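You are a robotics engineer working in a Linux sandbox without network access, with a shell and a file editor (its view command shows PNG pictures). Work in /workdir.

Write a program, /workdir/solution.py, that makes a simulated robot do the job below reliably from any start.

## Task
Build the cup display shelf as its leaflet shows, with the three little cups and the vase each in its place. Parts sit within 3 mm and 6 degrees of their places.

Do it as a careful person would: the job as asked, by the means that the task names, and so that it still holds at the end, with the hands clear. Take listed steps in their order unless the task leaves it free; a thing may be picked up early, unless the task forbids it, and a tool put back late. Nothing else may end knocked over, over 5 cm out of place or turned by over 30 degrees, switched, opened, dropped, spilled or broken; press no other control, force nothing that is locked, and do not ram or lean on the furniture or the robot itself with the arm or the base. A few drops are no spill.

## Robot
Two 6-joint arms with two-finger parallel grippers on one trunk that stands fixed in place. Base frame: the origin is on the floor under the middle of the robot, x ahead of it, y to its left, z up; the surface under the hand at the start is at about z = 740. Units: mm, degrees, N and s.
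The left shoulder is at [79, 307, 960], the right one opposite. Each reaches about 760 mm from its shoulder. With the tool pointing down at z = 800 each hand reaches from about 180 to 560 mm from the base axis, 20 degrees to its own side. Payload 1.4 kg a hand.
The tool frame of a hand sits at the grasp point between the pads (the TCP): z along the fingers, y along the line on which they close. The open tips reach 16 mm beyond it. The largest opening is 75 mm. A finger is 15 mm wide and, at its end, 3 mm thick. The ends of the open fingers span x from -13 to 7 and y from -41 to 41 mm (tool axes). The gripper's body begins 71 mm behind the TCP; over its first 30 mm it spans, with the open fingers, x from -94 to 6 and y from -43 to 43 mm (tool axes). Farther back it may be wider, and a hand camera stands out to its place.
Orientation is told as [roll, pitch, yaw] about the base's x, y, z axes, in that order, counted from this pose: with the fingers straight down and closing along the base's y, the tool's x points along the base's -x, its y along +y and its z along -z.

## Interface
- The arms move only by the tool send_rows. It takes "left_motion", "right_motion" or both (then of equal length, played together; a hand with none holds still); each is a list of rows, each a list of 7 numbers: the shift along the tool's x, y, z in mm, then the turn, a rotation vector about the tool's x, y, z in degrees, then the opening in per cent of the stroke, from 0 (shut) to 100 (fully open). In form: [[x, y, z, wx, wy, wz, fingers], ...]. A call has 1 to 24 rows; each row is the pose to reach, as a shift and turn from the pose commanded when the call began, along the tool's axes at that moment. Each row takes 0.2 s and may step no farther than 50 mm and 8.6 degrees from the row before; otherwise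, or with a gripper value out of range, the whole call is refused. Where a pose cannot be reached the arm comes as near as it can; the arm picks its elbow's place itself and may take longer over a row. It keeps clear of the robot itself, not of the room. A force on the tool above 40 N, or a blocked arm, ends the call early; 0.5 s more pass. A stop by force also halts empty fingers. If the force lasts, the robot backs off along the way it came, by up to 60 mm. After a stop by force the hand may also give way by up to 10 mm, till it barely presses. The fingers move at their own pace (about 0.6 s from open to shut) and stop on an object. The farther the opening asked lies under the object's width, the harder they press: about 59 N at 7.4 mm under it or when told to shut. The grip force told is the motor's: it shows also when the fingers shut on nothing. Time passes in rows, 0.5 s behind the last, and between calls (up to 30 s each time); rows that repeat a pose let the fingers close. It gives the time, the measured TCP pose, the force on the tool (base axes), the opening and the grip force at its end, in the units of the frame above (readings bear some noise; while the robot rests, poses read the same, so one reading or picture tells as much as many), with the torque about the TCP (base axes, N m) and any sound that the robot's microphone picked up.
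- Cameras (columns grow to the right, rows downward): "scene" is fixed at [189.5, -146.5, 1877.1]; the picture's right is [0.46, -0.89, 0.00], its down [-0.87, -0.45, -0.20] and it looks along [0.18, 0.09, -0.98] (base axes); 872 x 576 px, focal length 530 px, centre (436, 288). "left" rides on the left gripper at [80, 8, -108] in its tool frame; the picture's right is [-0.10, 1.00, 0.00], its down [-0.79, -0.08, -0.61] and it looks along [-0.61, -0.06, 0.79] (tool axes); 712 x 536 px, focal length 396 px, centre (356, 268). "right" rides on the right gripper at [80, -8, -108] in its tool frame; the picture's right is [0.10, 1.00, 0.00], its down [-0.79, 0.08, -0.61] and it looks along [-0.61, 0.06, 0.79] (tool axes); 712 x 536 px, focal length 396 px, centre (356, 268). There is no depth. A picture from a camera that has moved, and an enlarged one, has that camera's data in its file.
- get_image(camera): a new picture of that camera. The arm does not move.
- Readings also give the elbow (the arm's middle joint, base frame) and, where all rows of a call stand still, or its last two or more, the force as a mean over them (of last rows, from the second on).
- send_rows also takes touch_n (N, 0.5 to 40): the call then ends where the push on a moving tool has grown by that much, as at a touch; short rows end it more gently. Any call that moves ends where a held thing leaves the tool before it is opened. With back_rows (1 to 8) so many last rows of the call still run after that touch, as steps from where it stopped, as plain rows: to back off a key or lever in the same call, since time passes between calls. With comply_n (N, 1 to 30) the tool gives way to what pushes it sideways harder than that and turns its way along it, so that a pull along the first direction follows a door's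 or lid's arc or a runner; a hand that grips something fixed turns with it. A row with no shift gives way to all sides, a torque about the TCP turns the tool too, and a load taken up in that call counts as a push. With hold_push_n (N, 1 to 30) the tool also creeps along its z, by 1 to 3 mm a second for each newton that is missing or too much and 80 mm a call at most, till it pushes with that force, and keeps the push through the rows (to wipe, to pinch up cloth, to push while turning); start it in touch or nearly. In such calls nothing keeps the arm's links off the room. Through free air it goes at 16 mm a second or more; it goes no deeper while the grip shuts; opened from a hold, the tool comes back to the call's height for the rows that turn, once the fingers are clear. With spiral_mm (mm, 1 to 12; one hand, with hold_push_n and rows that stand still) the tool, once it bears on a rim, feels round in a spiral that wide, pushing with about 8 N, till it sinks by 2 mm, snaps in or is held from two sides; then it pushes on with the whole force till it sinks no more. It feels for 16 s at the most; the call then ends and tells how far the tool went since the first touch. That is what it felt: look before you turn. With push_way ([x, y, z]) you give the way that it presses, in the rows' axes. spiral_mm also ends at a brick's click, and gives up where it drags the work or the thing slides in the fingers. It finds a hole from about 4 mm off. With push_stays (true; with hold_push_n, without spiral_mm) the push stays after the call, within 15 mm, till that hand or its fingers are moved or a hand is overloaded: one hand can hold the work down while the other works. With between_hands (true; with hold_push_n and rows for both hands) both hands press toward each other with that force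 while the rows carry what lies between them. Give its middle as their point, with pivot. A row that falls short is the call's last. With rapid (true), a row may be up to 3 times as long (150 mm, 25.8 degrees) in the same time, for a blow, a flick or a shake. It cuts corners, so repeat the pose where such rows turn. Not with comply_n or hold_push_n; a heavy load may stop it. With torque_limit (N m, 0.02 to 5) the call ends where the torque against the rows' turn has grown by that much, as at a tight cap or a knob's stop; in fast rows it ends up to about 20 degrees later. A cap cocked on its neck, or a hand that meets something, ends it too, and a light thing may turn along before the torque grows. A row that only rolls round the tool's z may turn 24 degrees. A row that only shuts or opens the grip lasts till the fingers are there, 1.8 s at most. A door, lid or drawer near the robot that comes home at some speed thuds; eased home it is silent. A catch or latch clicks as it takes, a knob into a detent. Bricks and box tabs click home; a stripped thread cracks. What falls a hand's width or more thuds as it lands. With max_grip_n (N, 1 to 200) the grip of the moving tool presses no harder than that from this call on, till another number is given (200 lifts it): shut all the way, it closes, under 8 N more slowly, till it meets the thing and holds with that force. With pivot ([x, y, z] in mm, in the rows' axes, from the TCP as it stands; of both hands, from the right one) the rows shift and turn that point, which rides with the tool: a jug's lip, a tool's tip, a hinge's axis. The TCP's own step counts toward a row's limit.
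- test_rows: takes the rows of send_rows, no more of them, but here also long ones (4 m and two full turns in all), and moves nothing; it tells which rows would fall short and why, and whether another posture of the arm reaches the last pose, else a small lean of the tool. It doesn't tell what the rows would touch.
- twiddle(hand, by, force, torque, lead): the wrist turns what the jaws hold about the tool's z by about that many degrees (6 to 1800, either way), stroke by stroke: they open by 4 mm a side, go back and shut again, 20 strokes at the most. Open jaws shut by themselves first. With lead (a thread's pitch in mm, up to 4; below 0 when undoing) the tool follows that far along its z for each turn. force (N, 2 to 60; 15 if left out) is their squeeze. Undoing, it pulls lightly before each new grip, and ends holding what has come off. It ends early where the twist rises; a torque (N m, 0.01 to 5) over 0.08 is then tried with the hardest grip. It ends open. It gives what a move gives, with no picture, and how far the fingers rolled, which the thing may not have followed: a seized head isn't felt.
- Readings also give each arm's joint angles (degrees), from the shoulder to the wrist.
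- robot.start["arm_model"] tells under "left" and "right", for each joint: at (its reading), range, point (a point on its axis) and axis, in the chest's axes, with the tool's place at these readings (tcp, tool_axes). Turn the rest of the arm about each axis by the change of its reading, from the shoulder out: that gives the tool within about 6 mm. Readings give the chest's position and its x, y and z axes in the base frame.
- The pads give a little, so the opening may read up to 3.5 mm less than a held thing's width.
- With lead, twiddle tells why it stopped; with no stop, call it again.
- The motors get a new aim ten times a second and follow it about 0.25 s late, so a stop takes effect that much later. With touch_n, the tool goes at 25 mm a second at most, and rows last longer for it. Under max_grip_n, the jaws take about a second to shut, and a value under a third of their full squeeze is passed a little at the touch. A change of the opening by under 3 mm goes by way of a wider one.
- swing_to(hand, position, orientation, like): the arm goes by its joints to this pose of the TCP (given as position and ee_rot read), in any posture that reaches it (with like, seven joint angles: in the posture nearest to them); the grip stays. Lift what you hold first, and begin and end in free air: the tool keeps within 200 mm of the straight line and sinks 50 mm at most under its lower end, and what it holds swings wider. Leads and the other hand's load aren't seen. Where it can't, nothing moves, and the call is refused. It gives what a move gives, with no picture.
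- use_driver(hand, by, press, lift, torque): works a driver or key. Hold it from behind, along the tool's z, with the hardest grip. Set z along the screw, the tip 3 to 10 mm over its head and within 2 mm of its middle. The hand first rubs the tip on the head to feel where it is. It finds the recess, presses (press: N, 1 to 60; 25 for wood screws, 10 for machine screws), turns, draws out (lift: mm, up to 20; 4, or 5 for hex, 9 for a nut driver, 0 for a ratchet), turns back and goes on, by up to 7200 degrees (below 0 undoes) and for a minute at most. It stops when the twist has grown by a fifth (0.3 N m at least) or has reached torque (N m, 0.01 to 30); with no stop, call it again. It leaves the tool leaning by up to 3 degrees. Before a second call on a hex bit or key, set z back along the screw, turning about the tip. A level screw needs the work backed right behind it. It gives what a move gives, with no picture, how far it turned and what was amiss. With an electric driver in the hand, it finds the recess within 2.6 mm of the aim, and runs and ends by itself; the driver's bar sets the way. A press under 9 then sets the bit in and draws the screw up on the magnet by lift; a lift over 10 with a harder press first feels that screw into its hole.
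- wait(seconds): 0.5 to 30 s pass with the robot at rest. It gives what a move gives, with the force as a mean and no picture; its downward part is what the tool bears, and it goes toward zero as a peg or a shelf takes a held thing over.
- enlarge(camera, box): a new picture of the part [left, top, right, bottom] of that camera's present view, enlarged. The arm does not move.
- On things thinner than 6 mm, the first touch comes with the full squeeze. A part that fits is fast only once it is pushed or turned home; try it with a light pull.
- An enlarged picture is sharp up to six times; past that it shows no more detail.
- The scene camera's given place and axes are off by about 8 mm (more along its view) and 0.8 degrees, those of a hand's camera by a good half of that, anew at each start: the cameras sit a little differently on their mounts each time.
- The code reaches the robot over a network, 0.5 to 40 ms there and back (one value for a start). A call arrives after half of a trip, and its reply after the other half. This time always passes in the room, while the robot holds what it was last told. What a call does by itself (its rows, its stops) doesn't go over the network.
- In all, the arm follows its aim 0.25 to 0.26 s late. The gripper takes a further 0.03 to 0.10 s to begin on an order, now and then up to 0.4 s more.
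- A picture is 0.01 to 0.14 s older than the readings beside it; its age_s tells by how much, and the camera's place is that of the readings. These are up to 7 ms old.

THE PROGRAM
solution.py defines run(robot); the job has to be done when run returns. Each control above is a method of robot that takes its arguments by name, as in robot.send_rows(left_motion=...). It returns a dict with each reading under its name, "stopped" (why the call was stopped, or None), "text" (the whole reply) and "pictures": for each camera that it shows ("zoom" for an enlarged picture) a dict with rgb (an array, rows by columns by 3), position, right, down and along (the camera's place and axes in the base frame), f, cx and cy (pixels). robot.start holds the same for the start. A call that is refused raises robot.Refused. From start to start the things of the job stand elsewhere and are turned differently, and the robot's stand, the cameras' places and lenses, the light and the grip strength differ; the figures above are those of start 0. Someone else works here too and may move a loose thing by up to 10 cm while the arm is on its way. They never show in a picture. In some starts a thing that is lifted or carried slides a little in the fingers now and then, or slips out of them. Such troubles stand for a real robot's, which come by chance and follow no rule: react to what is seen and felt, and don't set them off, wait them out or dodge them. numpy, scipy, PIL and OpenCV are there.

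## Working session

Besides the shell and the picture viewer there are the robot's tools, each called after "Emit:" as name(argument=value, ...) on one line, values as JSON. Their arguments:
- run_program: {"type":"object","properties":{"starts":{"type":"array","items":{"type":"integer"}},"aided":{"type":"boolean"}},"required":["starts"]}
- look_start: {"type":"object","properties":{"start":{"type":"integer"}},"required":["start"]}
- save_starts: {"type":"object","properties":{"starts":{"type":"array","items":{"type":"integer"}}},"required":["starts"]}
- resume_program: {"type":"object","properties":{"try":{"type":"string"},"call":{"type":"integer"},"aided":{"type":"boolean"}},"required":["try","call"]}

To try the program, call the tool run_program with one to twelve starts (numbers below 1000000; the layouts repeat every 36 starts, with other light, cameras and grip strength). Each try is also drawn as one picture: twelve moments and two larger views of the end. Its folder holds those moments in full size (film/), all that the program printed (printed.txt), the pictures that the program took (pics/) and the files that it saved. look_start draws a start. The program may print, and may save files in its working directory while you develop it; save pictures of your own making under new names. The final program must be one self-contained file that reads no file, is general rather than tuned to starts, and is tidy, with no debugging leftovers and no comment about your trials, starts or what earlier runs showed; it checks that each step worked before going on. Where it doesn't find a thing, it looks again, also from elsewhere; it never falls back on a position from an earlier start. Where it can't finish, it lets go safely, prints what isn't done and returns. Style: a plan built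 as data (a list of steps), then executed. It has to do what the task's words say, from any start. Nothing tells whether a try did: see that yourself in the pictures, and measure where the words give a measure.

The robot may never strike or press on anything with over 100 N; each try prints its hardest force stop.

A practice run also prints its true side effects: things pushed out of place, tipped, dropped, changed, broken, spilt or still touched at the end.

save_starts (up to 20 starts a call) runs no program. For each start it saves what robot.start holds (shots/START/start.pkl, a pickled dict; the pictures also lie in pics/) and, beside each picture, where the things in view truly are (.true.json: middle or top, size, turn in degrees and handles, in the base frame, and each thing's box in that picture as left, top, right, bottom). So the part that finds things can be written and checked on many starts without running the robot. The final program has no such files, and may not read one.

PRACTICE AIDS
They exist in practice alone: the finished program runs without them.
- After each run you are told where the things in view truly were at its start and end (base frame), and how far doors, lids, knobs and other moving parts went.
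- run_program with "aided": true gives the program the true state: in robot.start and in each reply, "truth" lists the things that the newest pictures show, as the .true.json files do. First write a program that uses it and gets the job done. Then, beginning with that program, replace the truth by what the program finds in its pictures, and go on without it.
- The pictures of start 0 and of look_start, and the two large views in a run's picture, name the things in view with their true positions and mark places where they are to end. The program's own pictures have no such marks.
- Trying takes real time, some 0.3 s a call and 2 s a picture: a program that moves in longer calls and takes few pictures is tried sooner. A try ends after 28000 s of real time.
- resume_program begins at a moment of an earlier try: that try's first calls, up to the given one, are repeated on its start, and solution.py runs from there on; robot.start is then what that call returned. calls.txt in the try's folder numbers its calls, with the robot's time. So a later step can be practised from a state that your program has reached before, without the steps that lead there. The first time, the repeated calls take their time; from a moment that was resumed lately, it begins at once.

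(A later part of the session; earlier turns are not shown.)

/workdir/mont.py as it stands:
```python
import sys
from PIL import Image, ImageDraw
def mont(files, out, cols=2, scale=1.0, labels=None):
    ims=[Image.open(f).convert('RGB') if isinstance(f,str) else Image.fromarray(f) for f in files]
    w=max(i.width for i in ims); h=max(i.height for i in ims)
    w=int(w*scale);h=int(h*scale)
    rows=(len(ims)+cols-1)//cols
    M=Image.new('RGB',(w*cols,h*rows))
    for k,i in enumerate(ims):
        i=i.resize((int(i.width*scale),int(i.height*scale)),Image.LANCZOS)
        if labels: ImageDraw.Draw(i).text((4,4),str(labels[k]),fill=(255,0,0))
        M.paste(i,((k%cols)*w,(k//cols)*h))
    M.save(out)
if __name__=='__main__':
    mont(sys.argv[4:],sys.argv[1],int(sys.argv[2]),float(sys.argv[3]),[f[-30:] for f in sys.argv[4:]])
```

```bash
cd /workdir && cat src/e_*.py
```

```text
class Hand:
    """An arm with its gripper and camera, and the errors between its readings and its true pose."""

    def __init__(self, name, belief):
        self.name, self.side = name, SIDES[name]
        self.base = belief.add(np.eye(4), [9, 7, 5, 0.8, 0.9, 0])
        self.offsets = belief.add(np.zeros(6), [2] * 6)
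        self.sag = belief.add([0, 0.2, 0, 0.8, 0.2, 0], [0, 0.5, 0.6, 0.6, 0.4, 0])
        self.drift = belief.add(np.zeros(6), DRIFT)
        self.flange = belief.add(shift(2, 0, -1.5), [1.5, 1, 1.5, 0.4, 0.4, 0.7])
        self.mount = belief.add(MOUNTS[name], [5, 4, 6, 0.4, 0.4, 0.4])
        self.grip = belief.add(shift(*PAD), np.zeros(6))
        self.shoulder = shift(60, 300 * self.side, 960)
        self.parking = np.array([60.0 * self.side, -10, 10, -15, 0, 0])
        self.q = self.width = self.part = self.grasp = self.hold = None

    def read(self, reply):
        T = shift(*reply[self.name + '_position'])
        T[:3, :3] = Rotation.from_euler('xyz', reply[self.name + '_ee_rot'], degrees=True).as_matrix()
        q = joint_angles(self.side, T @ DOWN)
        told = np.delete(reply[self.name + '_joint angles'], 2) - np.array([0, 0, 90, 90, 90, 0])
        told *= (-self.side, 1, 1, 1, self.side, self.side)
        q += np.linalg.lstsq(np.r_[jacobian(self.side, q), np.eye(6)], np.r_[np.zeros(6), told - q], rcond=None)[0]
        if self.q is not None:
            way = np.abs(q - self.q).max()
            kept = np.exp(-way / 25)
            fresh = np.hypot(DRIFT * np.sqrt(1 - kept ** 2), PLAY * min(way / 0.3, 1))
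            self.drift.restart(kept * self.drift.value, fresh, kept * self.drift.rows())
        self.q, self.width = q, reply[self.name + '_grip_width']

    @staticmethod
    def levers(q):
        """How gravity pulls on each joint."""
        a = q * DEG
        none, fore = 0 * a[..., 0], a[..., 1] + a[..., 2]
        return np.stack([none, np.sin(a[..., 1]), np.cos(fore), -np.sin(fore + a[..., 3]), -np.sin(a[..., 4]), none], -1)

    def true_angles(self, q):
        return q + self.offsets.value + self.drift.value + self.sag.value * self.levers(q)

    def stand(self):
        return self.shoulder @ self.base.value @ inv(self.shoulder)

    def pose(self, q=None):
        """The true pose of the tool at these readings."""
        return self.stand() @ tool_pose(self.side, self.true_angles(self.q if q is None else q)) @ self.flange.value

    def readings(self, T):
        """The joint readings at which the tool truly has these poses."""
        a = joint_angles(self.side, inv(self.stand()) @ T @ inv(self.flange.value))
        q = 2 * a - self.true_angles(a)
        return q + a - self.true_angles(q)

    def balls(self, q=None):
        out = arm_balls(self.side, self.true_angles(self.q if q is None else q))
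        out[..., :3] = moved(self.stand(), out[..., :3])
        return out

    def tool(self):
        a = self.true_angles(self.q)
        rows = self.offsets.rows() + self.drift.rows() + self.levers(self.q)[:, None] * self.sag.rows()
        arm = inv(self.shoulder) @ tool_pose(self.side, a), jacobian(self.side, a) @ rows
        return composed(composed((self.shoulder @ self.base.value, self.base.rows()), arm), self.flange.estimate())

    def camera(self):
        return composed(self.tool(), self.mount.estimate())

    def carried(self):
        """The pose of the held part in the tool's frame."""
        return self.grip.value @ self.hold


class Part:
    """A part of the kit.

    confirmed: a picture has shown it since it was last in question; missed_at: where it went missing;
    haunts: the supports, and the places on them, that it last came from and was bound for.
    """

    def __init__(self, name, shape, belief):
        self.name, self.shape = name, shape
        self.guess = belief.add(shape.rests(False)[0], np.zeros(6))
        self.support = self.hand = self.last_fit = self.missed_at = None
        self.found = self.confirmed = self.fallen = False
        self.haunts = []
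        self.tint = np.zeros(3)

    def estimate(self):
        if self.hand is None:
            return self.guess.estimate()
        held = composed(self.hand.tool(), self.hand.grip.estimate())
        return composed(held, (self.hand.hold, 0 * held[1]))

    @property
    def pose(self):
        return self.guess.value if self.hand is None else self.hand.pose() @ self.hand.carried()

    @property
    def middle(self):
        return moved(self.pose, self.shape.centre[None])[0]


DRIFT = np.array([0.14, 0.1, 0.1, 0.1, 0.12, 0.12])
PLAY = np.array([0.08, 0.04, 0.04, 0.05, 0.05, 0.05])
GRIPPED = [1.2, 0.5, 1.2, 0.8, 2, 0.8]
SEATED = [0.35, 0.35, 0.15, 0.15, 0.3, 0.9]
RATTLE = [0.08, 0.08, 0.02, 0.03, 0.08, 0.1]
NUDGED = np.array([2.5, 2.5, 0.1, 0.1, 0.1, 0])
UNSEATED = np.array([1, 1, 2, 1.5, 2.5, 1])
TUMBLED = np.array([8, 8, 10, 8, 8, 8])
SLID = np.array([2.5, 0.3, 2.5, 0.6, 5, 0.6])
WORK_AREA = ((190, 760), (-600, 540))
CELL = 10
CELLS = grid(np.arange(170, 800, CELL), np.arange(-660, 600, CELL), [TABLE + 1])
CELL_COLUMNS = len(np.unique(CELLS[:, 1]))
GLAZES = {'green': (-0.09, 0.07), 'blue': (-0.1, -0.15), 'white': (0.025, 0.015)}


class View:
    """A picture together with the camera that took it."""

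    def __init__(self, world, data, hand):
        self.world, self.hand, self.picture = world, hand, Picture(data)
        self.camera = hand.camera if hand else world.scene.estimate
        table = moved(inv(self.camera()[0]), CELLS[::7])
        table = table[self.picture.holds(table)]
        self.picture.balance(self.picture.pixels(table[~self.fixed([]).hide(np.zeros(3), table)]))

    def riding(self, without):
        """The solids that ride with the camera, in its frame."""
        if not self.hand:
            return []
        solids = [(s, T, 1.0) for s, T in gripper_solids(self.hand.width)]
        if self.hand.part and self.hand.part not in without:
            solids += [(s, self.hand.carried(), 1.0) for s in self.hand.part.shape.solids]
        return [(s, inv(self.hand.mount.value) @ T, grow) for s, T, grow in solids]

    def standing(self, without):
        """The other solids and balls that may hide something, in the room's frame."""
        solids, spheres = [(PLATFORM, np.eye(4), 5)], []
        for part in self.world.parts:
            if part.found and part not in without and (part.hand is None or part.hand is not self.hand):
                solids += [(s, T, -0.35) for T in [part.pose] for s in part.shape.solids]
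        for hand in self.world.hands:
            spheres.append(hand.balls()[:8 if hand is self.hand else None] + (0, 0, 0, 4))
            if hand is not self.hand:
                solids += [(s, tool @ T, 4) for tool in [hand.pose()] for s, T in gripper_solids(hand.width)]
        return solids, np.concatenate(spheres)

    def fixed(self, without):
        return Screens(self.riding(without))

    def sight(self, parts):
        """A sight of these parts, as one group in the frame of the first."""
        stand = parts[0].pose
        group = [(part.shape, inv(stand) @ part.pose) for part in parts]
        return Sight(self.picture, group, stand, Screens(*self.standing(parts)), self.fixed(parts))

    def cover(self, without):
        """Which pixels show the robot or a part that is already known."""
        mask = np.zeros(self.picture.rgb.shape[:2], np.uint8)
        to_camera = inv(self.camera()[0])
        solids, spheres = self.standing(without)
        for solid, T, _ in self.riding(without) + [(s, to_camera @ T, grow) for s, T, grow in solids]:
            corners = moved(T, solid.corners)
            if corners[:, 2].max() > 10:
                corners[:, 2] = corners[:, 2].clip(10)
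                cv2.fillConvexPoly(mask, cv2.convexHull(self.picture.pixels(corners).astype(np.int32)), 1)
        for centre, radius in zip(moved(to_camera, spheres[:, :3]), spheres[:, 3]):
            if centre[2] > radius:
                u, v = self.picture.pixels(centre)
                cv2.circle(mask, (int(u), int(v)), int(radius * self.picture.f / centre[2]), 1, -1)
        return cv2.dilate(mask, np.ones((5, 5), np.uint8)) > 0

    def candidates(self, sight, rest, cover, around):
        """A few poses on the table where the colours and the upper edges of a group fit the picture."""
        picture, to_camera = self.picture, inv(self.camera()[0])
        shape = sight.group[0][0]
        skins = [(s.colour, moved(rest @ T, s.core)) for s, T in sight.group]
        skins = [(colour, p[RANDOM.choice(len(p), max(20 // len(skins), 4))]) for colour, p in skins]
        lines = moved(rest, shape.edges if shape.profile is None else shape.outline(rest[2, :3] * 1e4))
        long = length(lines[:, 1] - lines[:, 0])
        lines = lines[RANDOM.choice(len(lines), 300, p=long / long.sum())]
        ways = unit(lines[:, 1] - lines[:, 0])
        rim = lines[:, 0] + RANDOM.random((300, 1)) * (lines[:, 1] - lines[:, 0])
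        upper = (shape.distance(moved(inv(rest), rim + (0, 0, 2.5))) > 0.4) & (np.abs(ways[:, 2]) < 0.9)
        rim, ways = rim[upper][:36], ways[upper][:36]

        def poses(x):
            return shift(x[:, 0], x[:, 1], 0) @ turn(Z, x[:, 2])

        def merit(x, blur):
            T = to_camera @ poses(x)
            total = 0
            for colour, points in skins:
                local = moved(T, points)
                pixels = picture.pixels(local)
                hidden = cover[picture.cells(pixels)] | ~picture.holds(local)
                total += np.where(hidden, 0.3, picture.coloured(pixels, colour)).mean(1) / len(skins)
            local = moved(T, rim)
            pixels = picture.pixels(local)
            normals = (picture.pixels(moved(T, rim + ways)) - pixels)[..., ::-1] * (-1, 1)
            gaps = picture.gap_to_edge(pixels, normals) * local[..., 2] / picture.f
            hidden = cover[picture.cells(pixels)] | ~picture.holds(local)
            return 0.6 * total + np.where(hidden, 0.25, 1 / (1 + (gaps / blur) ** 2)).mean(1)

        area = WORK_AREA if around is None else [(c - 140, c + 140) for c in around[:2]]
        spots = grid(*[np.arange(a, b, 5) for a, b in area], [moved(rest, shape.centre[None])[0, 2]])
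        local = moved(to_camera, spots)
        pixels = picture.pixels(local)
        spots = spots[picture.holds(local) & ~cover[picture.cells(pixels)] & picture.coloured(pixels, shape.colour)]
        if len(spots) < 4:
            return []
        count = int(np.clip(len(spots) * 12, 1500, 7000))
        spots = RANDOM.normal(spots[RANDOM.choice(len(spots), count), :2], 0.15 * shape.radius)
        x = np.c_[spots, RANDOM.uniform(0, 360, count)]
        for blur in (11, 8, 6, 4.5, 3.2, 2.2)[2 * (shape.radius < 100):]:
            x = x[np.argsort(-merit(x, blur))]
            x = x[np.sort(np.unique(np.floor(x / (14, 14, 45)), axis=0, return_index=True)[1])[:int(blur * 12)]]
            step = 0.7 * blur * np.array([1, 1, 70 / shape.radius])
            x = np.r_[x, np.repeat(x, 14, 0) + RANDOM.normal(size=(14 * len(x), 3)) * step]
        merits, out = merit(x, 2.0), []
        while len(out) < 3 and merits.max() > 0.8:
            best = x[merits.argmax()]
            out.append(poses(best[None])[0] @ rest)
            merits[length(x[:, :2] - best[:2]) < 0.5 * shape.radius] = 0
        return out


class World:
    """All parts, both arms and the fixed camera, kept up to date from pictures."""

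    def __init__(self, start):
        self.belief = Belief()
        self.hands = [Hand(name, self.belief) for name in SIDES]
        self.read(start)
        data = start['pictures']['scene']
        camera = shift(*data['position'])
        camera[:3, :3] = Rotation.from_matrix(np.array([data['right'], data['down'], data['along']]).T).as_matrix()
        self.scene = self.belief.add(camera, [6, 6, 9, 0.6, 0.6, 0.6])
        self.parts = [Part(name, shape, self.belief) for name, shape in KIT]
        self.plinth, self.holder = self.parts[:2]
        for (x, y), shape in HOLDER_SLOTS.items():
            if shape:
                upright = next(p for p in self.parts if p.shape is shape and not p.support)
                self.rest_on(upright, self.holder, self.holder.pose @ shift(x, y, HOLDER.top), [0.6, 0.6, 0.1, 0.3, 0.5, 2])
        self.bare, self.seen = np.zeros(len(CELLS)), np.zeros(len(CELLS))
        self.walls, self.kit_area = [box((570, 900), (-900, 900), (TABLE, TABLE + 330))], None
        self.failures = []

    @property
    def floor(self):
        """The height that the arms stay above: that of the tallest part, while its place is not known."""
        return TABLE if self.kit_area and self.holder.found else TABLE + 150

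    def read(self, reply):
        self.reply = reply
        for hand in self.hands:
            hand.read(reply)
            if hand.part and hand.width < 0.4 * hand.grasp.width:
                self.lose(hand.part)

    def fix_frame(self):
        """Ties the frame to the arms' bases, since no picture can tell a shift of everything at once."""
        left, right = [hand.base.rows() for hand in self.hands]
        self.belief.fix(np.array([left[X], right[X], left[Y] + right[Y]]))

    def standing(self, without=None):
        """The parts whose places are known and that are not in a hand."""
        return [p for p in self.parts if p.found and p.hand is None and p is not without]

    def family(self, part):
        """A part and everything that stands on it."""
        return [part] + [p for child in self.parts if child.support is part for p in self.family(child)]

    def base_of(self, part):
        return self.base_of(part.support) if part.support else part

    def rest_on(self, part, support, pose, sigma):
        part.support = support
        part.guess.restart(pose, sigma, adjoint(inv(pose) @ support.pose) @ support.guess.rows() if support else None)

    def take(self, hand, part, grasp):
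        """The fingers have shut on a part: they square it between them, but leave it free to lie off along the pads."""
        pads = part.pose @ grasp.pose @ shift(*PAD)
        off = between(pads, hand.pose() @ shift(*PAD)) * (1, 0, 1, 0, 1, 0)
        hand.grip.restart(shift(*PAD), GRIPPED)
        hand.part, hand.grasp, hand.hold = part, grasp, inv(grasp.pose @ shift(*PAD) @ motion(off))
        part.haunts = []
        if part.support:
            part.haunts.append((part.support, inv(part.support.pose) @ part.pose))
            self.shake(part.support, 0.8, 0.4)
        part.hand, part.support = hand, None

    def leave(self, part, support, pose, sigma):
        hand = part.hand
        hand.part = part.hand = None
        part.confirmed = False
        self.rest_on(part, support, pose, sigma)

    def lose(self, part, fallen=True):
        if part.hand:
            self.leave(part, None, part.pose, np.zeros(6))
        for lost in self.family(part):
            lost.found = lost.confirmed = False
        part.support, part.missed_at = None, part.middle
        part.fallen |= fallen and part not in (self.plinth, self.holder)

    def shake(self, part, slide, swivel):
        """The part may have slid on the table by about so much, with all that stands on it."""
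        rows = sum(p.guess.rows().T @ adjoint(inv(p.pose) @ shift(*part.middle)) for p in self.family(part))
        self.belief.cov += (rows * np.square([slide, slide, 0, 0, 0, swivel])) @ rows.T
        for rider in self.family(part)[1:]:
            rider.guess.loosen(RATTLE)

    def study(self, view):
        """Fits every part that the picture should show, the best visible first."""
        camera = view.camera()[0]
        shown = []
        for part in self.parts:
            part.last_fit = None
            if part.found and view.picture.holds(moved(inv(camera) @ part.pose, part.shape.skin)).any():
                shown.append((len(view.sight([part]).samples(inv(camera) @ part.pose)[0]), part))
        doubtful = [part for count, part in sorted(shown, key=lambda s: -s[0]) if count >= 18]
        for _ in range(2):
            doubtful = [part for part in doubtful if not self.follow(view, part, 0.88 if part.hand else part.shape.usual)]
        for part in doubtful:
            if part.found and part.last_fit and not part.last_fit.good:
                self.doubt(view, part)

    def follow(self, view, part, least, count=0):
        """Fits a part where it is believed to be; tells whether it matches so well, at so many points."""
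        def predict():
            return relative(view.camera(), part.estimate())

        pose, rows = predict()
        sight = view.sight([part])
        fit = part.last_fit = sight.fit(pose, self.belief.spread(rows))
        if fit is None or fit.match < least or fit.count < count:
            return False
        fit.good = part.confirmed = True
        self.belief.learn(predict, fit)
        if part.shape is CUP:
            wall = np.r_[ring(22.8, 24, 24), ring(21.8, 32, 24)]
            pixels = view.picture.pixels(moved(fit.pose, wall[sight.shown(fit.pose, wall)]))
            hues = view.picture.hues[view.picture.cells(pixels)][:, :2]
            part.tint += np.r_[hues.sum(0), len(hues)] * (view.picture.f / fit.pose[2, 3]) ** 2
        return True

    def suspects(self, view, part):
        """The guesses that may be off where a part fits badly: by how much, and what a better fit has to gain."""
        if part.hand:
            return [(part.hand.grip, scale * SLID, 0.08) for scale in (1, 3)]
        suspects = []
        if view.hand and not any(p.last_fit and p.last_fit.good for p in self.standing()):
            suspects.append((view.hand.drift, 4 * DRIFT, 0.15))
        if part.support and part.shape.profile is not None:
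            suspects += [(part.guess, scale * NUDGED, 0.15) for scale in (1, 3)]
        elif part.support and part.last_fit.match < 0.55:
            suspects += [(part.guess, scale * UNSEATED, 0.25) for scale in (1, 3)]
        return suspects

    def doubt(self, view, part):
        """A part does not show well where it should.  It may have been moved, or only be hard to see."""
        fit, usual = part.last_fit, part.shape.usual
        for guess, sigma, gain in self.suspects(view, part) if fit.count > 50 else ():
            before = self.belief.cov.copy()
            guess.loosen(sigma)
            if self.follow(view, part, max(fit.match + gain, usual)):
                return
            self.belief.cov = before
        loose = part.support is None and part.hand is None
        if loose and self.detect(view, part, part.middle, fit.match + 0.12):
            return
        if not self.follow(view, part, max(usual - 0.15, 0.54)) and loose and fit.match < 0.45:
            unhidden = len(Sight(view.picture, [(part.shape, np.eye(4))]).samples(fit.pose)[0])
            if fit.count > max(45, 0.7 * unhidden) and (part.shape is CUP or view.sight([part]).colour_share(fit.pose) < 0.7):
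                self.lose(part, fallen=False)

    def detect(self, view, part, around=None, least=0.0, tumbled=False):
        """Looks for a part on the table, anywhere or around a place; tells whether it was found.

        tumbled: it may also lie askew or on top of something.
        """
        family, shape = self.family(part), part.shape
        sight, cover = view.sight(family), view.cover(self.parts if tumbled else family)
        if tumbled:
            sight.around = Screens(*view.standing(self.parts))
        poses = [pose for rest in shape.rests(part.fallen) for pose in view.candidates(sight, rest, cover, around)]
        results = []
        for pose in poses + [pose @ HALF_TURN for pose in poses if len(shape.twins) == 1]:
            sight.stand = pose
            fit = self.first_fit(view, sight, tumbled)
            if (fit and fit.match - 0.35 * max(0.85 - sight.colour_share(fit.pose), 0) > max(shape.usual + 0.04, least)
                    and self.has_room(family, view.camera()[0] @ fit.pose if tumbled else pose)
                    and (tumbled or self.stands_free(view, sight, cover))
                    and (shape is not PLINTH or self.right_way_round(sight, fit.pose))):
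                results.append((fit.match, pose, fit))
        if not results:
            return False
        _, pose, fit = max(results, key=lambda r: r[0])
        change = pose @ inv(part.pose)
        for p in family:
            p.guess.value, p.found = change @ p.guess.value, True
        if len(family) == 1:
            upright = [0, 0, *shape.wobble, 0] if pose[2, 2] > 0.9 else [0.5, 0.5, 0.5, 1, 1, 1]
            part.guess.restart(pose, TUMBLED if tumbled else upright)
        part.tint = np.zeros(3)
        self.shake(part, 40, 5 * shape.swivel(pose))
        self.belief.learn(lambda: relative(view.camera(), part.estimate()), fit)
        for p in family:
            self.follow(view, p, p.shape.usual - 0.05)
        return True

    def first_fit(self, view, sight, tumbled):
        """Fits a group at a place where it might stand; None unless most of it is in view."""
        (camera, rows), pose, shape = view.camera(), sight.stand, sight.group[0][0]
        level = adjoint(inv(pose) @ shift(*pose[:3, 3]))
        spread = level.T @ self.belief.spread(adjoint(inv(pose) @ camera) @ rows) @ level
        spread[[0, 1, 5]] = spread[:, [0, 1, 5]] = 0
        spread = level @ (spread + np.diag(np.square(TUMBLED if tumbled else [3, 3, 0, 0, 0, shape.swivel(pose)]))) @ level.T
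        fit = sight.fit(inv(camera) @ pose, spread + np.diag(np.square([0, 0, *shape.wobble, 0])))
        if fit and fit.match > shape.usual:
            whole = Sight(view.picture, sight.group).samples(fit.pose, anywhere=True)[0]
            return fit if fit.count > np.clip(0.72 * len(whole), 24, 240) else None

    def has_room(self, family, pose):
        """Whether a part at this pose would be clear of the table and of all that is known."""
        shape = family[0].shape
        points = moved(pose, np.r_[shape.skin, [shape.centre]])
        others = [(p.shape, p.pose) for p in self.standing() if p not in family]
        others += [(wall, np.eye(4)) for wall in self.walls if self.kit_area]
        return points[:, 2].min() > TABLE - 5 and all(thing.distance(moved(inv(T), points)).min() > -5 for thing, T in others)

    def recall(self, view, part):
        """Looks for a lost part at the place that it came from, and at the one that it was bound for."""
        for support, local in part.haunts:
            self.rest_on(part, support, support.pose @ local, UNSEATED if part.shape.profile is None else 2 * NUDGED)
            if support.found and self.follow(view, part, max(part.shape.usual, 0.65), count=60):
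                part.found = True
                return True
            part.support = None
        return False

    @staticmethod
    def right_way_round(sight, pose):
        """Whether the plinth's middle slot, which lies off centre, is on the side where it should be."""
        if len(sight.group) > 1:
            return True
        points, picture = grid((PLINTH.slots[1], -PLINTH.slots[1]), (-5, 0, 5), [PLINTH.top]), sight.picture
        light = picture.hues[picture.cells(picture.pixels(moved(pose, points)))][:, 2]
        return sight.shown(pose, points).all() and light[:3].mean() < light[3:].mean() - 0.2

    @staticmethod
    def stands_free(view, sight, cover):
        """Whether a small thing is surrounded by table, and so is not a print or a piece of something else."""
        shape = sight.group[0][0]
        middle = moved(sight.stand, shape.centre[None])[0]
        local = moved(inv(view.camera()[0]), ring(shape.radius + 16, TABLE, 40) + (*middle[:2], 0))
        pixels = view.picture.pixels(local[view.picture.holds(local)])
        pixels = pixels[~cover[view.picture.cells(pixels)]]
        return shape.radius > 60 or len(pixels) < 5 or view.picture.coloured(pixels, 'table').mean() > 0.4

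    def detect_missing(self, view):
        failed = []
        for part in self.parts:
            if not part.found and part.support is None and (part.fallen or part.shape not in failed):
                if not (self.recall(view, part) or self.detect(view, part)
                        or part.fallen and self.detect(view, part, part.missed_at, 0.72, tumbled=True)):
                    failed.append(part.shape)

    def find_camera(self, view):
        """Learns where a hand's camera sits from the outline of the fingers."""
        mount = view.hand.mount

        def predict():
            return relative(mount.estimate(), (np.eye(4), 0 * mount.rows()))

        pose, rows = predict()
        fit = Sight(view.picture, [(Fingers(view.hand.width), np.eye(4))]).fit(pose, self.belief.spread(rows))
        if fit and fit.match > 0.75:
            self.belief.learn(predict, fit)
        return bool(fit and fit.match > 0.75)

    def map_table(self, view):
        """Counts for each cell of the table how often it was in view, and how often it looked bare."""
        picture, local = view.picture, moved(inv(view.camera()[0]), CELLS)
        pixels = picture.pixels(local)
        cover = cv2.dilate(view.cover([]).astype(np.uint8), np.ones((13, 13), np.uint8))
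        seen = picture.holds(local) & (cover[picture.cells(pixels)] == 0)
        gap = np.min([picture.gap_to_edge(pixels, np.array(n)) for n in ((1, 0), (1, 1), (0, 1), (-1, 1))], 0)
        self.seen += seen
        self.bare += seen & picture.coloured(pixels, 'table') & (gap * local[:, 2] / picture.f > 0.6 * CELL)

    def find_walls(self):
        """Whatever stands behind the work area is taken as a wall that begins where the bare table ends."""
        xs, ys = np.unique(CELLS[:, 0]), np.unique(CELLS[:, 1])
        taken = ((self.bare < 0.5 * self.seen) & (CELLS[:, 0] > 520)).reshape(len(xs), len(ys))
        front = np.where(taken.any(0), xs[taken.argmax(0)], xs[-1])
        nearest = max(p.middle[0] for p in self.parts if p.found) + 25
        spread = np.concatenate([moved(p.pose, p.shape.corners) for p in self.parts if p.found])
        self.kit_area = box(*np.array([spread.min(0), spread.max(0)]).T[:2], (0, 2 * TABLE))
        self.walls = []
        for i in range(0, len(ys), 9):
            x = max(np.median(front[max(i - 2, 0):i + 11]), nearest)
            lean = [(x + far + 0.15 * z, y, TABLE + z) for far in (0, 300) for y in (ys[i], ys[i] + 90) for z in (0, 310)]
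            self.walls.append(Solid(lean))

    def cup(self, glaze):
        """The cup whose colour is most like this glaze, given that each glaze occurs once."""
        cups = [p for p in self.parts if p.shape is CUP]
        tints = np.array([p.tint[:2] / max(p.tint[2], 1e-6) for p in cups])
        order = max(itertools.permutations(GLAZES), key=lambda names: (tints * [GLAZES[n] for n in names]).sum())
        return cups[order.index(glaze)]


KIT = [('plinth', PLINTH), ('holder', HOLDER), ('four-slot board', FOUR_SLOT), ('three-slot board', THREE_SLOT),
       ('top board', TOP_BOARD), ('vase', VASE)] + [('tall upright', TALL)] * 2 + [('short upright', SHORT)] * 4 \
    + [('crest', CREST)] * 2 + [('cup', CUP)] * 3
```

```bash
cd /workdir && cat src/d_*.py && sed -n 1,149p src/a_*.py | grep -n "^def \|^[A-Z_]* =" ; cat src/c_*.py; cat dev.py; cat tail.py
```

```text
# ---------------------------------------------------------------- what is believed

class Guess:
    """An estimated vector or pose.  The error of a pose is told in its own axes."""

    def __init__(self, belief, value, at):
        self.belief, self.value, self.at = belief, value, at

    def rows(self):
        return np.eye(self.at.stop - self.at.start, len(self.belief.cov), self.at.start)

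    def estimate(self):
        return self.value, self.rows()

    def nudge(self, change):
        self.value = self.value + change if self.value.ndim == 1 else self.value @ motion(change)

    def restart(self, value, sigma, rows=None):
        """A new value, whose error follows the other errors by these rows and has this noise of its own."""
        cov = self.belief.cov
        rows = 0 * self.rows() if rows is None else rows
        mixed = rows @ cov
        own = mixed @ rows.T + np.diag(np.square(sigma))
        cov[self.at], cov[:, self.at] = mixed, mixed.T
        cov[self.at, self.at] = own
        self.value = value

    def loosen(self, sigma):
        self.belief.cov[self.at, self.at] += np.diag(np.square(sigma))


class Belief:
    """A Kalman filter over all guesses."""

    def __init__(self):
        self.cov, self.guesses = np.zeros((0, 0)), []

    def add(self, value, sigma):
        guess = Guess(self, np.array(value, float), slice(len(self.cov), len(self.cov) + len(sigma)))
        self.cov = np.pad(self.cov, (0, len(sigma)))
        self.guesses.append(guess)
        guess.loosen(sigma)
        return guess

    def spread(self, rows):
        return rows @ self.cov @ rows.T

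    def fix(self, rows):
        """Takes these errors to be nought from now on."""
        mixed = self.cov @ rows.T
        self.cov = self.cov - mixed @ np.linalg.solve(self.spread(rows), mixed.T)

    def learn(self, predict, fit):
        """Takes in a fit of the pose that predict() gives, with its rows."""
        pose, rows = predict()
        mixed, spread = self.cov @ rows.T, self.spread(rows)
        gain = mixed @ np.linalg.pinv(spread, 1e-9, hermitian=True)
        for _ in range(2):
            change = gain @ between(pose, fit.pose)
            for guess in self.guesses:
                guess.nudge(change[guess.at])
            pose = predict()[0]
        self.cov = self.cov - mixed @ np.linalg.solve(np.eye(6) + fit.information @ spread, fit.information) @ mixed.T
        self.cov = (self.cov + self.cov.T) / 2


def composed(first, second):
    """The product of two estimated poses, each given with the rows that tell its error."""
    (A, a), (B, b) = first, second
    return A @ B, adjoint(inv(B)) @ a + b


def relative(first, second):
    """The second estimated pose as seen from the first."""
    (A, a), (B, b) = first, second
    return inv(A) @ B, b - adjoint(inv(B) @ A) @ a
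22:TABLE = 740.0
23:DEG = np.pi / 180
29:def shift(x, y, z):
35:def turn(axis, angle):
43:def inv(T):
51:def motion(v):
58:def between(A, B):
64:def adjoint(T):
72:def moved(T, points):
76:def length(v):
80:def unit(v):
84:def grid(*axes):
88:def thinned(points, spacing):
92:def ring(radius, z, count):
99:SIDES = {'left': 1, 'right': -1}
100:DOWN = np.diag([-1.0, 1, -1, 1])
101:LINKS = [shift(0, 0, 0), shift(20, 0, 0), shift(0, 0, 264), shift(245, 0, 60), shift(0, 0, -74), shift(0, 0, 0)]
102:AXES = [Z, Y, Y, Y, X, Z]
103:FLANGE = shift(-44, 0, -166.3) @ DOWN
104:LOWEST = np.array([-120, -42, -88, -178, -88, -118.0])
105:HIGHEST = np.array([120, 118, 85, -2, 88, 118.0])
108:def frames(side, q):
117:def tool_pose(side, q):
121:def joint_angles(side, T):
139:def jacobian(side, q):
145:def room_to_limits(q):


# ---------------------------------------------------------------- fitting shapes to pictures

RANDOM = np.random.default_rng(1)
BINS = 8
WEAKEST_EDGE = 0.3
HUES = {'red': (-8, 15, 1.5), 'brown': (15, 52, 1.0), 'pale': (38, 57, 0.55), 'yellow': (48, 72, 0.56)}


class Picture:
    def __init__(self, data):
        self.rgb, self.f = data['rgb'], data['f']
        self.centre = np.array([data['cx'], data['cy']]) - 0.5
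        self.size = np.array(self.rgb.shape[1::-1])
        mix = np.float32([[0.3, 0.5, 0.2], [1.2, 0, -1.2], [1.2, -1.2, 0]])
        self.tones = cv2.transform(np.sqrt(self.rgb.astype(np.float32) + 8), mix)
        logs = np.log(cv2.GaussianBlur(self.rgb, (0, 0), 1).astype(np.float32) + 8)
        self.hues = cv2.transform(logs, np.float32([[1, -1, 0], [0, 1, -1], [0, 1, 0]]))
        self.edge_gaps = None

    def balance(self, table_pixels):
        """From now on colours are told against that of the table, which most of these pixels show."""
        hues = self.hues[self.cells(table_pixels)]
        grey = hues[(np.abs(hues[:, 0] + 0.05) < 0.15) & (np.abs(hues[:, 1]) < 0.2) & (hues[:, 2] > 4.3)]
        self.hues -= np.median(grey, 0) if len(grey) > 20 else np.float32([-0.04, 0.02, 5])

    def coloured(self, pixels, colour):
        red, yellow, light = np.moveaxis(self.hues[self.cells(pixels)], -1, 0)
        strength, angle = np.hypot(red, yellow), np.arctan2(yellow, red) / DEG
        if colour == 'black':
            return (light < -0.35) & (strength < 0.14)
        if colour == 'table':
            return (strength < 0.04) & (light < 0.25)
        if colour == 'glaze':
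            return (strength < 0.1) | (red < 0)
        low, high, most = HUES[colour]
        return (strength > 0.08) & (strength < most) & (angle > low) & (angle < high)

    def pixels(self, points):
        return points[..., :2] / np.maximum(points[..., 2:], 1) * self.f + self.centre

    def rays(self, pixels):
        return np.concatenate([(pixels - self.centre) / self.f, np.ones(pixels.shape[:-1] + (1,))], -1)

    def holds(self, points, border=4):
        uv = self.pixels(points)
        return (points[..., 2] > 25) & ((uv > border) & (uv < self.size - 1 - border)).all(-1)

    def cells(self, pixels):
        uv = (pixels + 0.5).astype(np.int32)
        return uv[..., 1].clip(0, self.size[1] - 1), uv[..., 0].clip(0, self.size[0] - 1)

    def gap_to_edge(self, pixels, normals):
        """How many pixels away the nearest edge with about that normal is."""
        if self.edge_gaps is None:
            smooth = cv2.GaussianBlur(self.tones, (0, 0), 0.9)
            dx, dy = [(cv2.Sobel(smooth, -1, *d) * 25).astype(np.int16) for d in ((1, 0), (0, 1))]
            rows, cols = np.nonzero(cv2.Canny(dx, dy, 24, 44, L2gradient=True))
            slope = dx[rows, cols].astype(float) + 1j * dy[rows, cols]
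            angle = np.angle((slope ** 2).sum(1)) / (2 * np.pi) * BINS
            self.edge_gaps = np.empty((BINS,) + self.rgb.shape[:2], np.float16)
            for b in range(BINS):
                blank = np.ones(self.rgb.shape[:2], np.uint8)
                near = np.abs((angle - b + BINS / 2) % BINS - BINS / 2) < 0.95
                blank[rows[near], cols[near]] = 0
                self.edge_gaps[b] = cv2.distanceTransform(blank, cv2.DIST_L2, 3).clip(max=99)
        bins = np.rint(np.arctan2(normals[..., 1], normals[..., 0]) / np.pi * BINS).astype(int) % BINS
        return self.edge_gaps[(bins, *self.cells(pixels))].astype(np.float32)

    def nearest_edge(self, pixels, normals, reach):
        """The offset along each normal to the likeliest edge, and that edge's strength."""
        steps = np.arange(-reach - 1.25, reach + 1.3, 0.5)
        along = normals[:, None, ::-1] * (-1, 1)
        line = pixels[:, None] + normals[:, None] * steps[:, None]
        strips = [cv2.remap(self.tones, (line + along * k).astype(np.float32), None, cv2.INTER_CUBIC,
                            borderMode=cv2.BORDER_REPLICATE) for k in (-1.5, 0, 1.5)]
        profile = sum(strips) / 3
        rise = length(profile[:, 3:] - profile[:, :-3])
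        askew = length(strips[2] - strips[0])
        steps = (steps[3:] + steps[:-3])[1:-1] / 2
        before, peak, after = rise[:, :-2], rise[:, 1:-1], rise[:, 2:]
        strength = (peak - (askew[:, 2:-3] + askew[:, 3:-2]) / 2) * ((peak >= before) & (peak > after))
        merit = np.sqrt(strength.clip(0, 2.5)) * np.exp(-0.5 * (steps / (0.6 * reach)) ** 2)
        best = np.arange(len(pixels)), merit.argmax(1)
        bend = np.minimum(before[best] - 2 * peak[best] + after[best], -1e-6)
        return steps[best[1]] + (0.25 * (before[best] - after[best]) / bend).clip(-0.3, 0.3), strength[best]


class Screens:
    """Things that hide others from a camera: posed solids, each grown by a margin, and balls."""

    def __init__(self, solids=(), balls=np.zeros((0, 4))):
        self.solids = [(s, inv(T), grow) for s, T, grow in solids]
        self.bounds = np.array([[*moved(T, s.centre[None])[0], s.radius + max(grow, 0)] for s, T, grow in solids])
        self.balls = balls

    def hide(self, eye, points):
        hidden = self.crossed(self.balls, eye, points).any(0)
        if self.solids:
            for (solid, T, grow), near in zip(self.solids, self.crossed(self.bounds, eye, points)):
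                near &= ~hidden
                if near.any():
                    hidden[near] = solid.blocks(moved(T, eye[None])[0], moved(T, points[near]), grow)
        return hidden

    @staticmethod
    def crossed(balls, eye, points):
        far, centres = length(points - eye), balls[:, :3] - eye
        ahead = centres @ ((points - eye) / far[:, None]).T
        t = ahead.clip(0, far)
        return (centres ** 2).sum(1)[:, None] - 2 * t * ahead + t * t < balls[:, 3:] ** 2


class Sight:
    """A rigid group of shapes before a camera.  Its pose is told in the camera's frame.

    stand: the group's pose in the room; around: screens in the room; fixed: screens that ride with
    the camera, in its frame.
    """

    def __init__(self, picture, group, stand=shift(0, 0, 2 * TABLE), around=Screens(), fixed=Screens()):
        self.picture, self.group, self.around, self.fixed, self.stand = picture, group, around, fixed, stand
        self.own = Screens([(s, T, -0.9 if shape.profile is not None else -0.35)
                            for shape, T in group for s in shape.solids])

    def shown(self, pose, points):
        eye, keep = inv(pose)[:3, 3], self.picture.holds(moved(pose, points))
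        keep[keep] = ~self.fixed.hide(np.zeros(3), moved(pose, points[keep]))
        keep[keep] = ~self.own.hide(eye, points[keep])
        keep[keep] = ~self.around.hide((self.stand @ inv(pose))[:3, 3], moved(self.stand, points[keep]))
        return keep

    def samples(self, pose, most=500, anywhere=False):
        """Visible points on the edges, the edges' directions there and the edges' numbers."""
        edges, numbers = [], []
        for shape, T in self.group:
            turned = shape.profile is not None
            lines = shape.outline(inv(pose @ T)[:3, 3]) if turned else shape.edges
            edges.append(moved(T, lines))
            numbers.append(len(numbers) * 1000 + np.arange(len(lines)) // (7 if turned else 1))
        edges, numbers = np.concatenate(edges), np.concatenate(numbers)
        edges += (TABLE + 0.9 - moved(self.stand, edges)[..., 2:]).clip(0, 2) * self.stand[2, :3]
        ends = self.picture.pixels(moved(pose, edges))
        long = length(ends[:, 1] - ends[:, 0]).clip(1e-3, 900)
        counts = np.where(long > 1.2, np.maximum(long / max(4, long.sum() / most / 2), 1), 0).astype(int)
        which = np.repeat(np.arange(len(edges)), counts)
        share = (np.arange(len(which)) - (np.cumsum(counts) - counts)[which] + 0.5) / counts[which]
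        ways = edges[which, 1] - edges[which, 0]
        points = edges[which, 0] + share[:, None] * ways
        keep = ~self.own.hide(inv(pose)[:3, 3], points) if anywhere else self.shown(pose, points)
        return points[keep], unit(ways[keep]), numbers[which][keep]

    def colour_share(self, pose):
        """The share of the group's visible surface that has its proper colour in the picture."""
        right = []
        for shape, T in self.group:
            points = moved(T, shape.core[self.shown(pose, moved(T, shape.skin))])
            right.append(self.picture.coloured(self.picture.pixels(moved(pose, points)), shape.colour))
        right = np.concatenate(right)
        return right.mean() if len(right) > 5 else 1.0

    def project(self, pose, points, ways):
        """Pixels, edge normals and how the pixels follow a small motion of the group."""
        local = moved(pose, points)
        pixels = self.picture.pixels(local)
        normals = unit(self.picture.pixels(moved(pose, points + ways * 0.1)) - pixels)[:, ::-1] * (-1, 1)
        lens = np.zeros((len(points), 2, 3))
        lens[:, 0, 0] = lens[:, 1, 1] = 1
        lens[:, :, 2] = -local[:, :2] / local[:, 2:]
        slide = (lens * (self.picture.f / local[:, 2, None, None])) @ pose[:3, :3]
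        return pixels, normals, np.concatenate([slide, np.cross(points[:, None], slide) * DEG], 2)

    def search(self, pose, root):
        """The likeliest motion of the group, in standard deviations, by a narrowing random search."""
        points, ways, _ = self.samples(pose, 120)
        best = np.zeros(root.shape[1])
        if len(points) < 6:
            return best
        pixels, normals, follow = self.project(pose, points, ways)
        follow = (follow @ root).reshape(-1, len(best))
        spread = follow.T @ follow / len(points)
        scale = np.sqrt(np.trace(spread))
        if scale < 1.2:
            return best
        tries = RANDOM.normal(size=(int(np.clip(scale * 150, 300, 2500)), len(best))) * 1.2
        tries[0], blur = 0, max(scale / 5, 1.5)
        while True:
            gaps = self.picture.gap_to_edge(pixels + (tries @ follow.T).reshape(len(tries), -1, 2), normals)
            merit = 70 * (1 / (1 + (gaps / blur) ** 2)).mean(1) - 0.5 * (tries ** 2).sum(1)
            if blur < 1.0:
                return tries[merit.argmax()]
            seeds = tries[np.argsort(-merit)[:20]]
            step = np.linalg.cholesky(np.linalg.inv(np.eye(len(best)) + spread * (2.2 / blur) ** 2))
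            tries = np.r_[seeds, np.repeat(seeds, 25, 0) + RANDOM.normal(size=(500, len(best))) @ step.T]
            blur *= 0.7

    def fit(self, pose, cov):
        """Fits the edges, starting from a pose with this covariance."""
        values, vectors = np.linalg.eigh(cov)
        root = vectors * np.sqrt(values.clip(0))
        z = self.search(pose, root)
        for reach in (3.5, 2.5, 2.0):
            found = pose @ motion(root @ z)
            points, ways, numbers = self.samples(found)
            if len(points) < 10:
                return None
            pixels, normals, follow = self.project(found, points, ways)
            offsets, strength = self.picture.nearest_edge(pixels, normals, reach)
            sharp = strength > WEAKEST_EDGE
            usable = sharp & ~crowded(pixels, normals)
            slope = np.einsum('ni,nij->nj', normals, follow)
            model_error = 0.18 * self.picture.f / moved(found, points)[:, 2]
            start, rows = z, slope @ root
            for _ in range(5):
                miss = offsets - rows @ (z - start)
                trust = usable / (1 + (miss / (reach * 0.25)) ** 2) * (strength / 1.0).clip(0, 1)
                shared = np.bincount(numbers, trust)[numbers] / 2
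                weight = trust / (0.1 + np.maximum(shared, 1) * (0.06 + model_error ** 2))
                z = np.linalg.solve(np.eye(6) + (rows.T * weight) @ rows, (rows.T * weight) @ (offsets + rows @ start))
        hits = sharp & (np.abs(offsets - rows @ (z - start)) < 0.9 + model_error)
        return Fit(pose @ motion(root @ z), (slope.T * weight) @ slope, hits.mean() * (length(z) < 5.5), len(points))


def crowded(pixels, normals):
    """Which edge points have a parallel edge so close by that the two blur into one."""
    across = np.abs(normals @ pixels.T - (normals * pixels).sum(1)[:, None])
    ways = normals[:, ::-1] * (-1, 1)
    along = np.abs(ways @ pixels.T - (ways * pixels).sum(1)[:, None])
    return ((across > 0.6) & (across < 2.6) & (along < 4) & (np.abs(normals @ normals.T) > 0.97)).any(1)


class Fit:
    """A fitted pose.

    match is the share of the visible edge points that lie on an edge in the picture, or 0 if the pose is unlikely.
    """

    def __init__(self, pose, information, match, count):
        self.pose, self.information, self.match, self.count = pose, information, match, count
        self.good = False
"""offline helpers"""
import core as c, numpy as np, cv2, json, pickle, glob
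from mont import mont
np.set_printoptions(precision=2,suppress=True,linewidth=220)
NAMES={'shelf plinth':'plinth','short upright':'short upright','tall upright':'tall upright','four-slot board':'four-slot board','three-slot board':'three-slot board','long top board':'top board','end crest':'crest','thimble cup':'cup','little vase':'vase','slotted parts holder':'holder'}
SH=dict(c.KIT)
def truth(n):
    out={}
    for cam in ('scene','left','right'):
        for t in json.load(open(f'/workdir/shots/{n}/pics/000_{cam}.true.json'))['things']:
            if t['name'] in NAMES:
                s=SH[NAMES[t['name']]]; z=756 if isinstance(s,c.Upright) else 740+s.tenon
                out[t['name'],tuple(t['centre'])]=(NAMES[t['name']],c.shift(*t['centre'][:2],z)@c.turn(c.Z,t['yaw']))
    P=[p for p in out.values() if p[0]!='holder']
    U=[T for s,T in P if s=='tall upright']; R=U[0].copy(); R[:3,3]=np.mean([T[:3,3] for T in U],0)
    S=np.mean([T[:3,3] for s,T in P if s=='short upright'],0)
    if (c.inv(R)@[*S,1])[1]>0: R=R@c.HALF_TURN
    return P+[('holder',R@c.shift(50,-40,-16))]
def overlay(view,m=c):
    img=view.picture.rgb.copy(); C=view.camera()[0]
    for p in view.world.parts:
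        if not p.found: continue
        s=view.sight([p]); T=m.inv(C)@p.pose; pts,w,_=s.samples(T)
        if not len(pts): continue
        uv,n,_=s.project(T,pts,w); o,st=view.picture.nearest_edge(uv,n,2.)
        col=(0,255,0) if p.last_fit is not None and p.last_fit.good else (255,0,0)
        for u,a,b in zip(uv,o,st): cv2.circle(img,(int(u[0]*16),int(u[1]*16)),10,col if abs(a)<1.2 and b>.3 else (255,0,255),-1,cv2.LINE_AA,4)
    return img
def load(f):
    u=pickle.Unpickler(open(f,'rb')); u.persistent_load=lambda k: None if k=='ROBOT' else getattr(c,k); return u.load()
def pic(run,n):
    d=pickle.load(open(f'{run}/looks/{n:03d}.cam','rb')); d['rgb']=np.ascontiguousarray(cv2.imread(f'{run}/looks/{n:03d}.png')[...,::-1]); return d
def view_of(run,n):
    w,h=load(f'{run}/looks/{n:03d}.pkl'); return c.View(w,pic(run,n),h)
def fake(hands):
    r={}
    for h in hands:
        T=c.tool_pose(h.side,h.q)@c.inv(c.DOWN)
        r[h.name+'_position']=T[:3,3]; r[h.name+'_ee_rot']=c.Rotation.from_matrix(T[:3,:3]).as_euler('xyz',degrees=True); r[h.name+'_grip_width']=h.width
    return r
def short(w,p): return p.name.replace(' upright', '').replace('-slot board', '').replace(' board', '') + str(w.parts.index(p))
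def compare(w,n):
    T=truth(n); out=[]
    for p in w.parts:
        if p.support: continue
        if not p.found: out.append('MISSING '+short(w,p)); continue
        cand=[t for s,t in T if s==p.name]
        if not cand: out.append(short(w,p)+'?'); continue
        e=min((c.between(t,p.pose) for t in cand),key=lambda e:c.length(e[:2]))
        t=min(cand,key=lambda t:c.length((t-p.pose)[:2,3]))
        yaw=e[5] if p is w.plinth or p is w.holder else (e[5]+90)%180-90
        out.append('%s(%.0f %.0f %.1f%s)'%(short(w,p),*(p.pose-t)[:3,3],'' if p.shape.profile is not None else ' %.1fd'%yaw))
    return out


# ======== development only
import pickle, time, os, sys, json, io, traceback
_LOG = open('log.txt', 'w', buffering=1); _T0 = time.time(); _S = dict(calls=0, looks=0, time=0.0)
np.set_printoptions(precision=2, suppress=True, linewidth=200)
_SHAPES = dict(PLINTH=PLINTH, HOLDER=HOLDER, SHORT=SHORT, TALL=TALL, CREST=CREST, FOUR_SLOT=FOUR_SLOT, THREE_SLOT=THREE_SLOT, TOP_BOARD=TOP_BOARD, CUP=CUP, VASE=VASE)
_CLASSES = {k: v for k, v in globals().items() if isinstance(v, type) and v.__module__ == __name__}
def log(*a): print('[%4.0f c%d t%.0f]' % (time.time() - _T0, _S['calls'], _S['time']), *a, file=_LOG)
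class _P(pickle.Pickler):
    def persistent_id(self, o):
        if isinstance(o, Shape): return next(k for k, v in _SHAPES.items() if v is o)
        if isinstance(o, type) and _CLASSES.get(o.__name__) is o: return o.__name__
        if isinstance(o, _Robot): return 'ROBOT'
def _dump(o, f):
    with open(f, 'wb') as h: _P(h).dump(o)
def _load(f, robot):
    u = pickle.Unpickler(open(f, 'rb')); u.persistent_load = lambda k: robot if k == 'ROBOT' else globals()[k]; return u.load()
class _Robot:
    def __init__(s, r): s.r = r; s.start = r.start; s.Refused = r.Refused
    def __getattr__(s, n):
        def f(**k):
            _S['calls'] += 1
            try: rep = getattr(s.r, n)(**k)
            except s.Refused as e: log('REFUSED', n, e); raise
            _S['time'] = rep.get('time', _S['time']); _S['last'] = rep
            if n == 'get_image': _S['pic'] = rep['pictures'][k['camera']]
            else:
                more = [l for l in rep['text'].split('\n') if not l.startswith(('left_', 'right_', 'chest', 'time')) and 'joints allow a turn' not in l and l.strip()]
                if rep.get('stopped') or n != 'send_rows' or any(l not in _S.setdefault('seen', set()) or 'ound' in l for l in more): log('REPLY', n, rep.get('stopped'), '|'.join(more)[:400]); _S.setdefault('seen', set()).update(more)
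            return rep
        return f
def _overlay(view):
    img = view.picture.rgb.copy(); C = view.camera()[0]
    for p in view.world.parts:
        if not p.found or p.last_fit is None: continue
        s = view.sight([p]); T = inv(C) @ p.pose; pts, w, _ = s.samples(T)
        if not len(pts): continue
        uv, n, _ = s.project(T, pts, w); o, st = view.picture.nearest_edge(uv, n, 2.)
        col = (0, 255, 0) if p.last_fit.good else (255, 0, 0)
        for u, a, b in zip(uv, o, st): cv2.circle(img, (int(u[0] * 16), int(u[1] * 16)), 10, col if abs(a) < 1.2 and b > .3 else (255, 0, 255), -1, cv2.LINE_AA, 4)
    return img
def _wrap(cls, name, before=None, after=None):
    f = getattr(cls, name)
    def g(self, *a, **k):
        x = before(self, *a, **k) if before else None
        r = f(self, *a, **k)
        if after: after(self, x, r, *a, **k)
        return r
    setattr(cls, name, g)
def _short(p): return p.name.replace(' upright', '').replace('-slot board', '').replace(' board', '') + str(_S['b'].world.parts.index(p))
def _look0(b, hand=None):
    _S['looks'] += 1; _dump((b.world, hand), 'looks/%03d.pkl' % _S['looks'])
    return {p: (p.found, p.pose) for p in b.world.parts}
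def _look1(b, was, view, hand=None):
    n = _S['looks']; d = dict(_S['pic']); cv2.imwrite('looks/%03d.png' % n, d.pop('rgb')[..., ::-1]); pickle.dump(d, open('looks/%03d.cam' % n, 'wb'))
    cv2.imwrite('looks/%03d.jpg' % n, _overlay(view)[..., ::-1]); out = []
    for p in b.world.parts:
        f = p.last_fit; d = length(was[p][1][:3, 3] - p.pose[:3, 3])
        if was[p][0] != p.found: out.append(('+' if p.found else 'LOST:') + _short(p) + str(p.pose[:3, 3].round().astype(int)))
        elif f is not None and (p.hand or not f.good or d > 3 or p is _S.get('part')): out.append('%s%s(%.2f n%d d%.1f)' % ('' if f.good else '!', _short(p), f.match, f.count, d))
    log('look', n, hand.name if hand else 'scene', '%d good' % sum(bool(p.last_fit and p.last_fit.good) for p in b.world.parts), *out)
_wrap(Builder, 'look', _look0, _look1)
def _moved(tag):
    def after(arm, q0, r, goal, *a, **k):
        q0, c0 = q0; a = ['x%d' % (_S['calls'] - c0)]
        h = arm.hand; T = goal if goal.ndim == 2 else h.pose(goal); q = h.readings(T); e = between(T, h.pose())
        log('  ', tag, h.name[0], *a, *k, 'way %.0f' % length(h.pose(q0)[:3, 3] - T[:3, 3]), 'err', (h.pose() - T)[:3, 3].round(1), '%.1fdeg' % length(e[3:]), 'dq', h.q - q, 'F', _S['last'].get(h.name + '_wrist_force'), 'w%.1f' % h.width)
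        print(json.dumps([tag, h.name, list(a), list(k), *[x.round(3).tolist() for x in (q0, q, h.q, arm.aim)], h.part.name if h.part else None]), file=_MOV)
    return after
_MOV = open('moves.txt', 'w', buffering=1)
for _n in ('travel', 'slide', 'ease'): _wrap(Arm, _n, lambda arm, *a, **k: (arm.hand.q.copy(), _S['calls']), _moved(_n))
_wrap(Arm, 'jaws', None, lambda arm, x, r, o, **k: log('   jaws', o, 'w%.1f' % arm.hand.width, 'N', _S['last'][arm.hand.name + '_gripper_force']))
def _tr0(b, part, leg, step=None, final=False):
    h, g, s = leg.hand, leg.grasp, leg.spot; _S['part'] = part; tl = lambda T: np.degrees(np.arccos(-T[2, 2])); A, B = part.pose @ g.pose, s.pose @ leg.twin @ g.pose
    log('TRANSFER', _short(part), h.name, 'w%.0f depth %.0f tilt %.0f>%.0f' % (g.width, g.depth, tl(A), tl(B)), part.pose[:3, 3].round(), '->', s.pose[:3, 3].round(), 'GOAL' if final else 'station', 'q', h.readings(A).round(), h.readings(B).round())
_wrap(Builder, 'transfer', _tr0)
_print = print
def _said(*a, **k):
    _print(*a, **k)
    if not k: log('SAID', *a)
print = _said
def _snap(b, tag):
    _dump((b, tag, {k: _S[k] for k in ('calls', 'time')}), 'snap_%d.pkl' % _S['calls']); log('=====', tag, 'snapshot at call', _S['calls'])
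_wrap(Builder, 'attempt', lambda b, step: _snap(b, step.name))
_wrap(Builder, 'review', lambda b: _snap(b, 'review'))
_wrap(Builder, 'think_ahead', lambda b: _snap(b, 'think'))
def _init1(b, x, r, robot): _S['b'] = b
_wrap(Builder, '__init__', None, _init1)
_run = run
def run(robot):
    os.makedirs('looks', exist_ok=True); robot = _Robot(robot); cfg = json.load(open('/workdir/dev.json'))
    try:
        if cfg.get('resume'):
            b, tag, st = _load(cfg['resume'], robot); _S.update(st); _S['b'] = b
            if tag == 'think': b.think_ahead()
            if cfg.get('until'): del PLAN[[s.name for s in PLAN].index(cfg['until']) + 1:]
            b.build(); b.put_aside(); b.clear_hands()
        elif cfg.get('survey'):
            b = Builder(robot); b.survey(); _snap(b, 'think')
            print('missing', [p.name for p in b.world.parts if not p.found])
        elif cfg.get('until'):
            del PLAN[[s.name for s in PLAN].index(cfg['until']) + 1:]; _run(robot)
        else: _run(robot)
    except Exception:
        log(traceback.format_exc()); print('CRASH')
    finally:
        b = _S['b']; _snap(b, 'end')
        for p in b.world.parts: log('end', _short(p), p.found, p.middle.round(1), (inv(b.world.plinth.pose) @ p.pose)[:3, 3].round(1) if p in b.placed.values() else '')
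```

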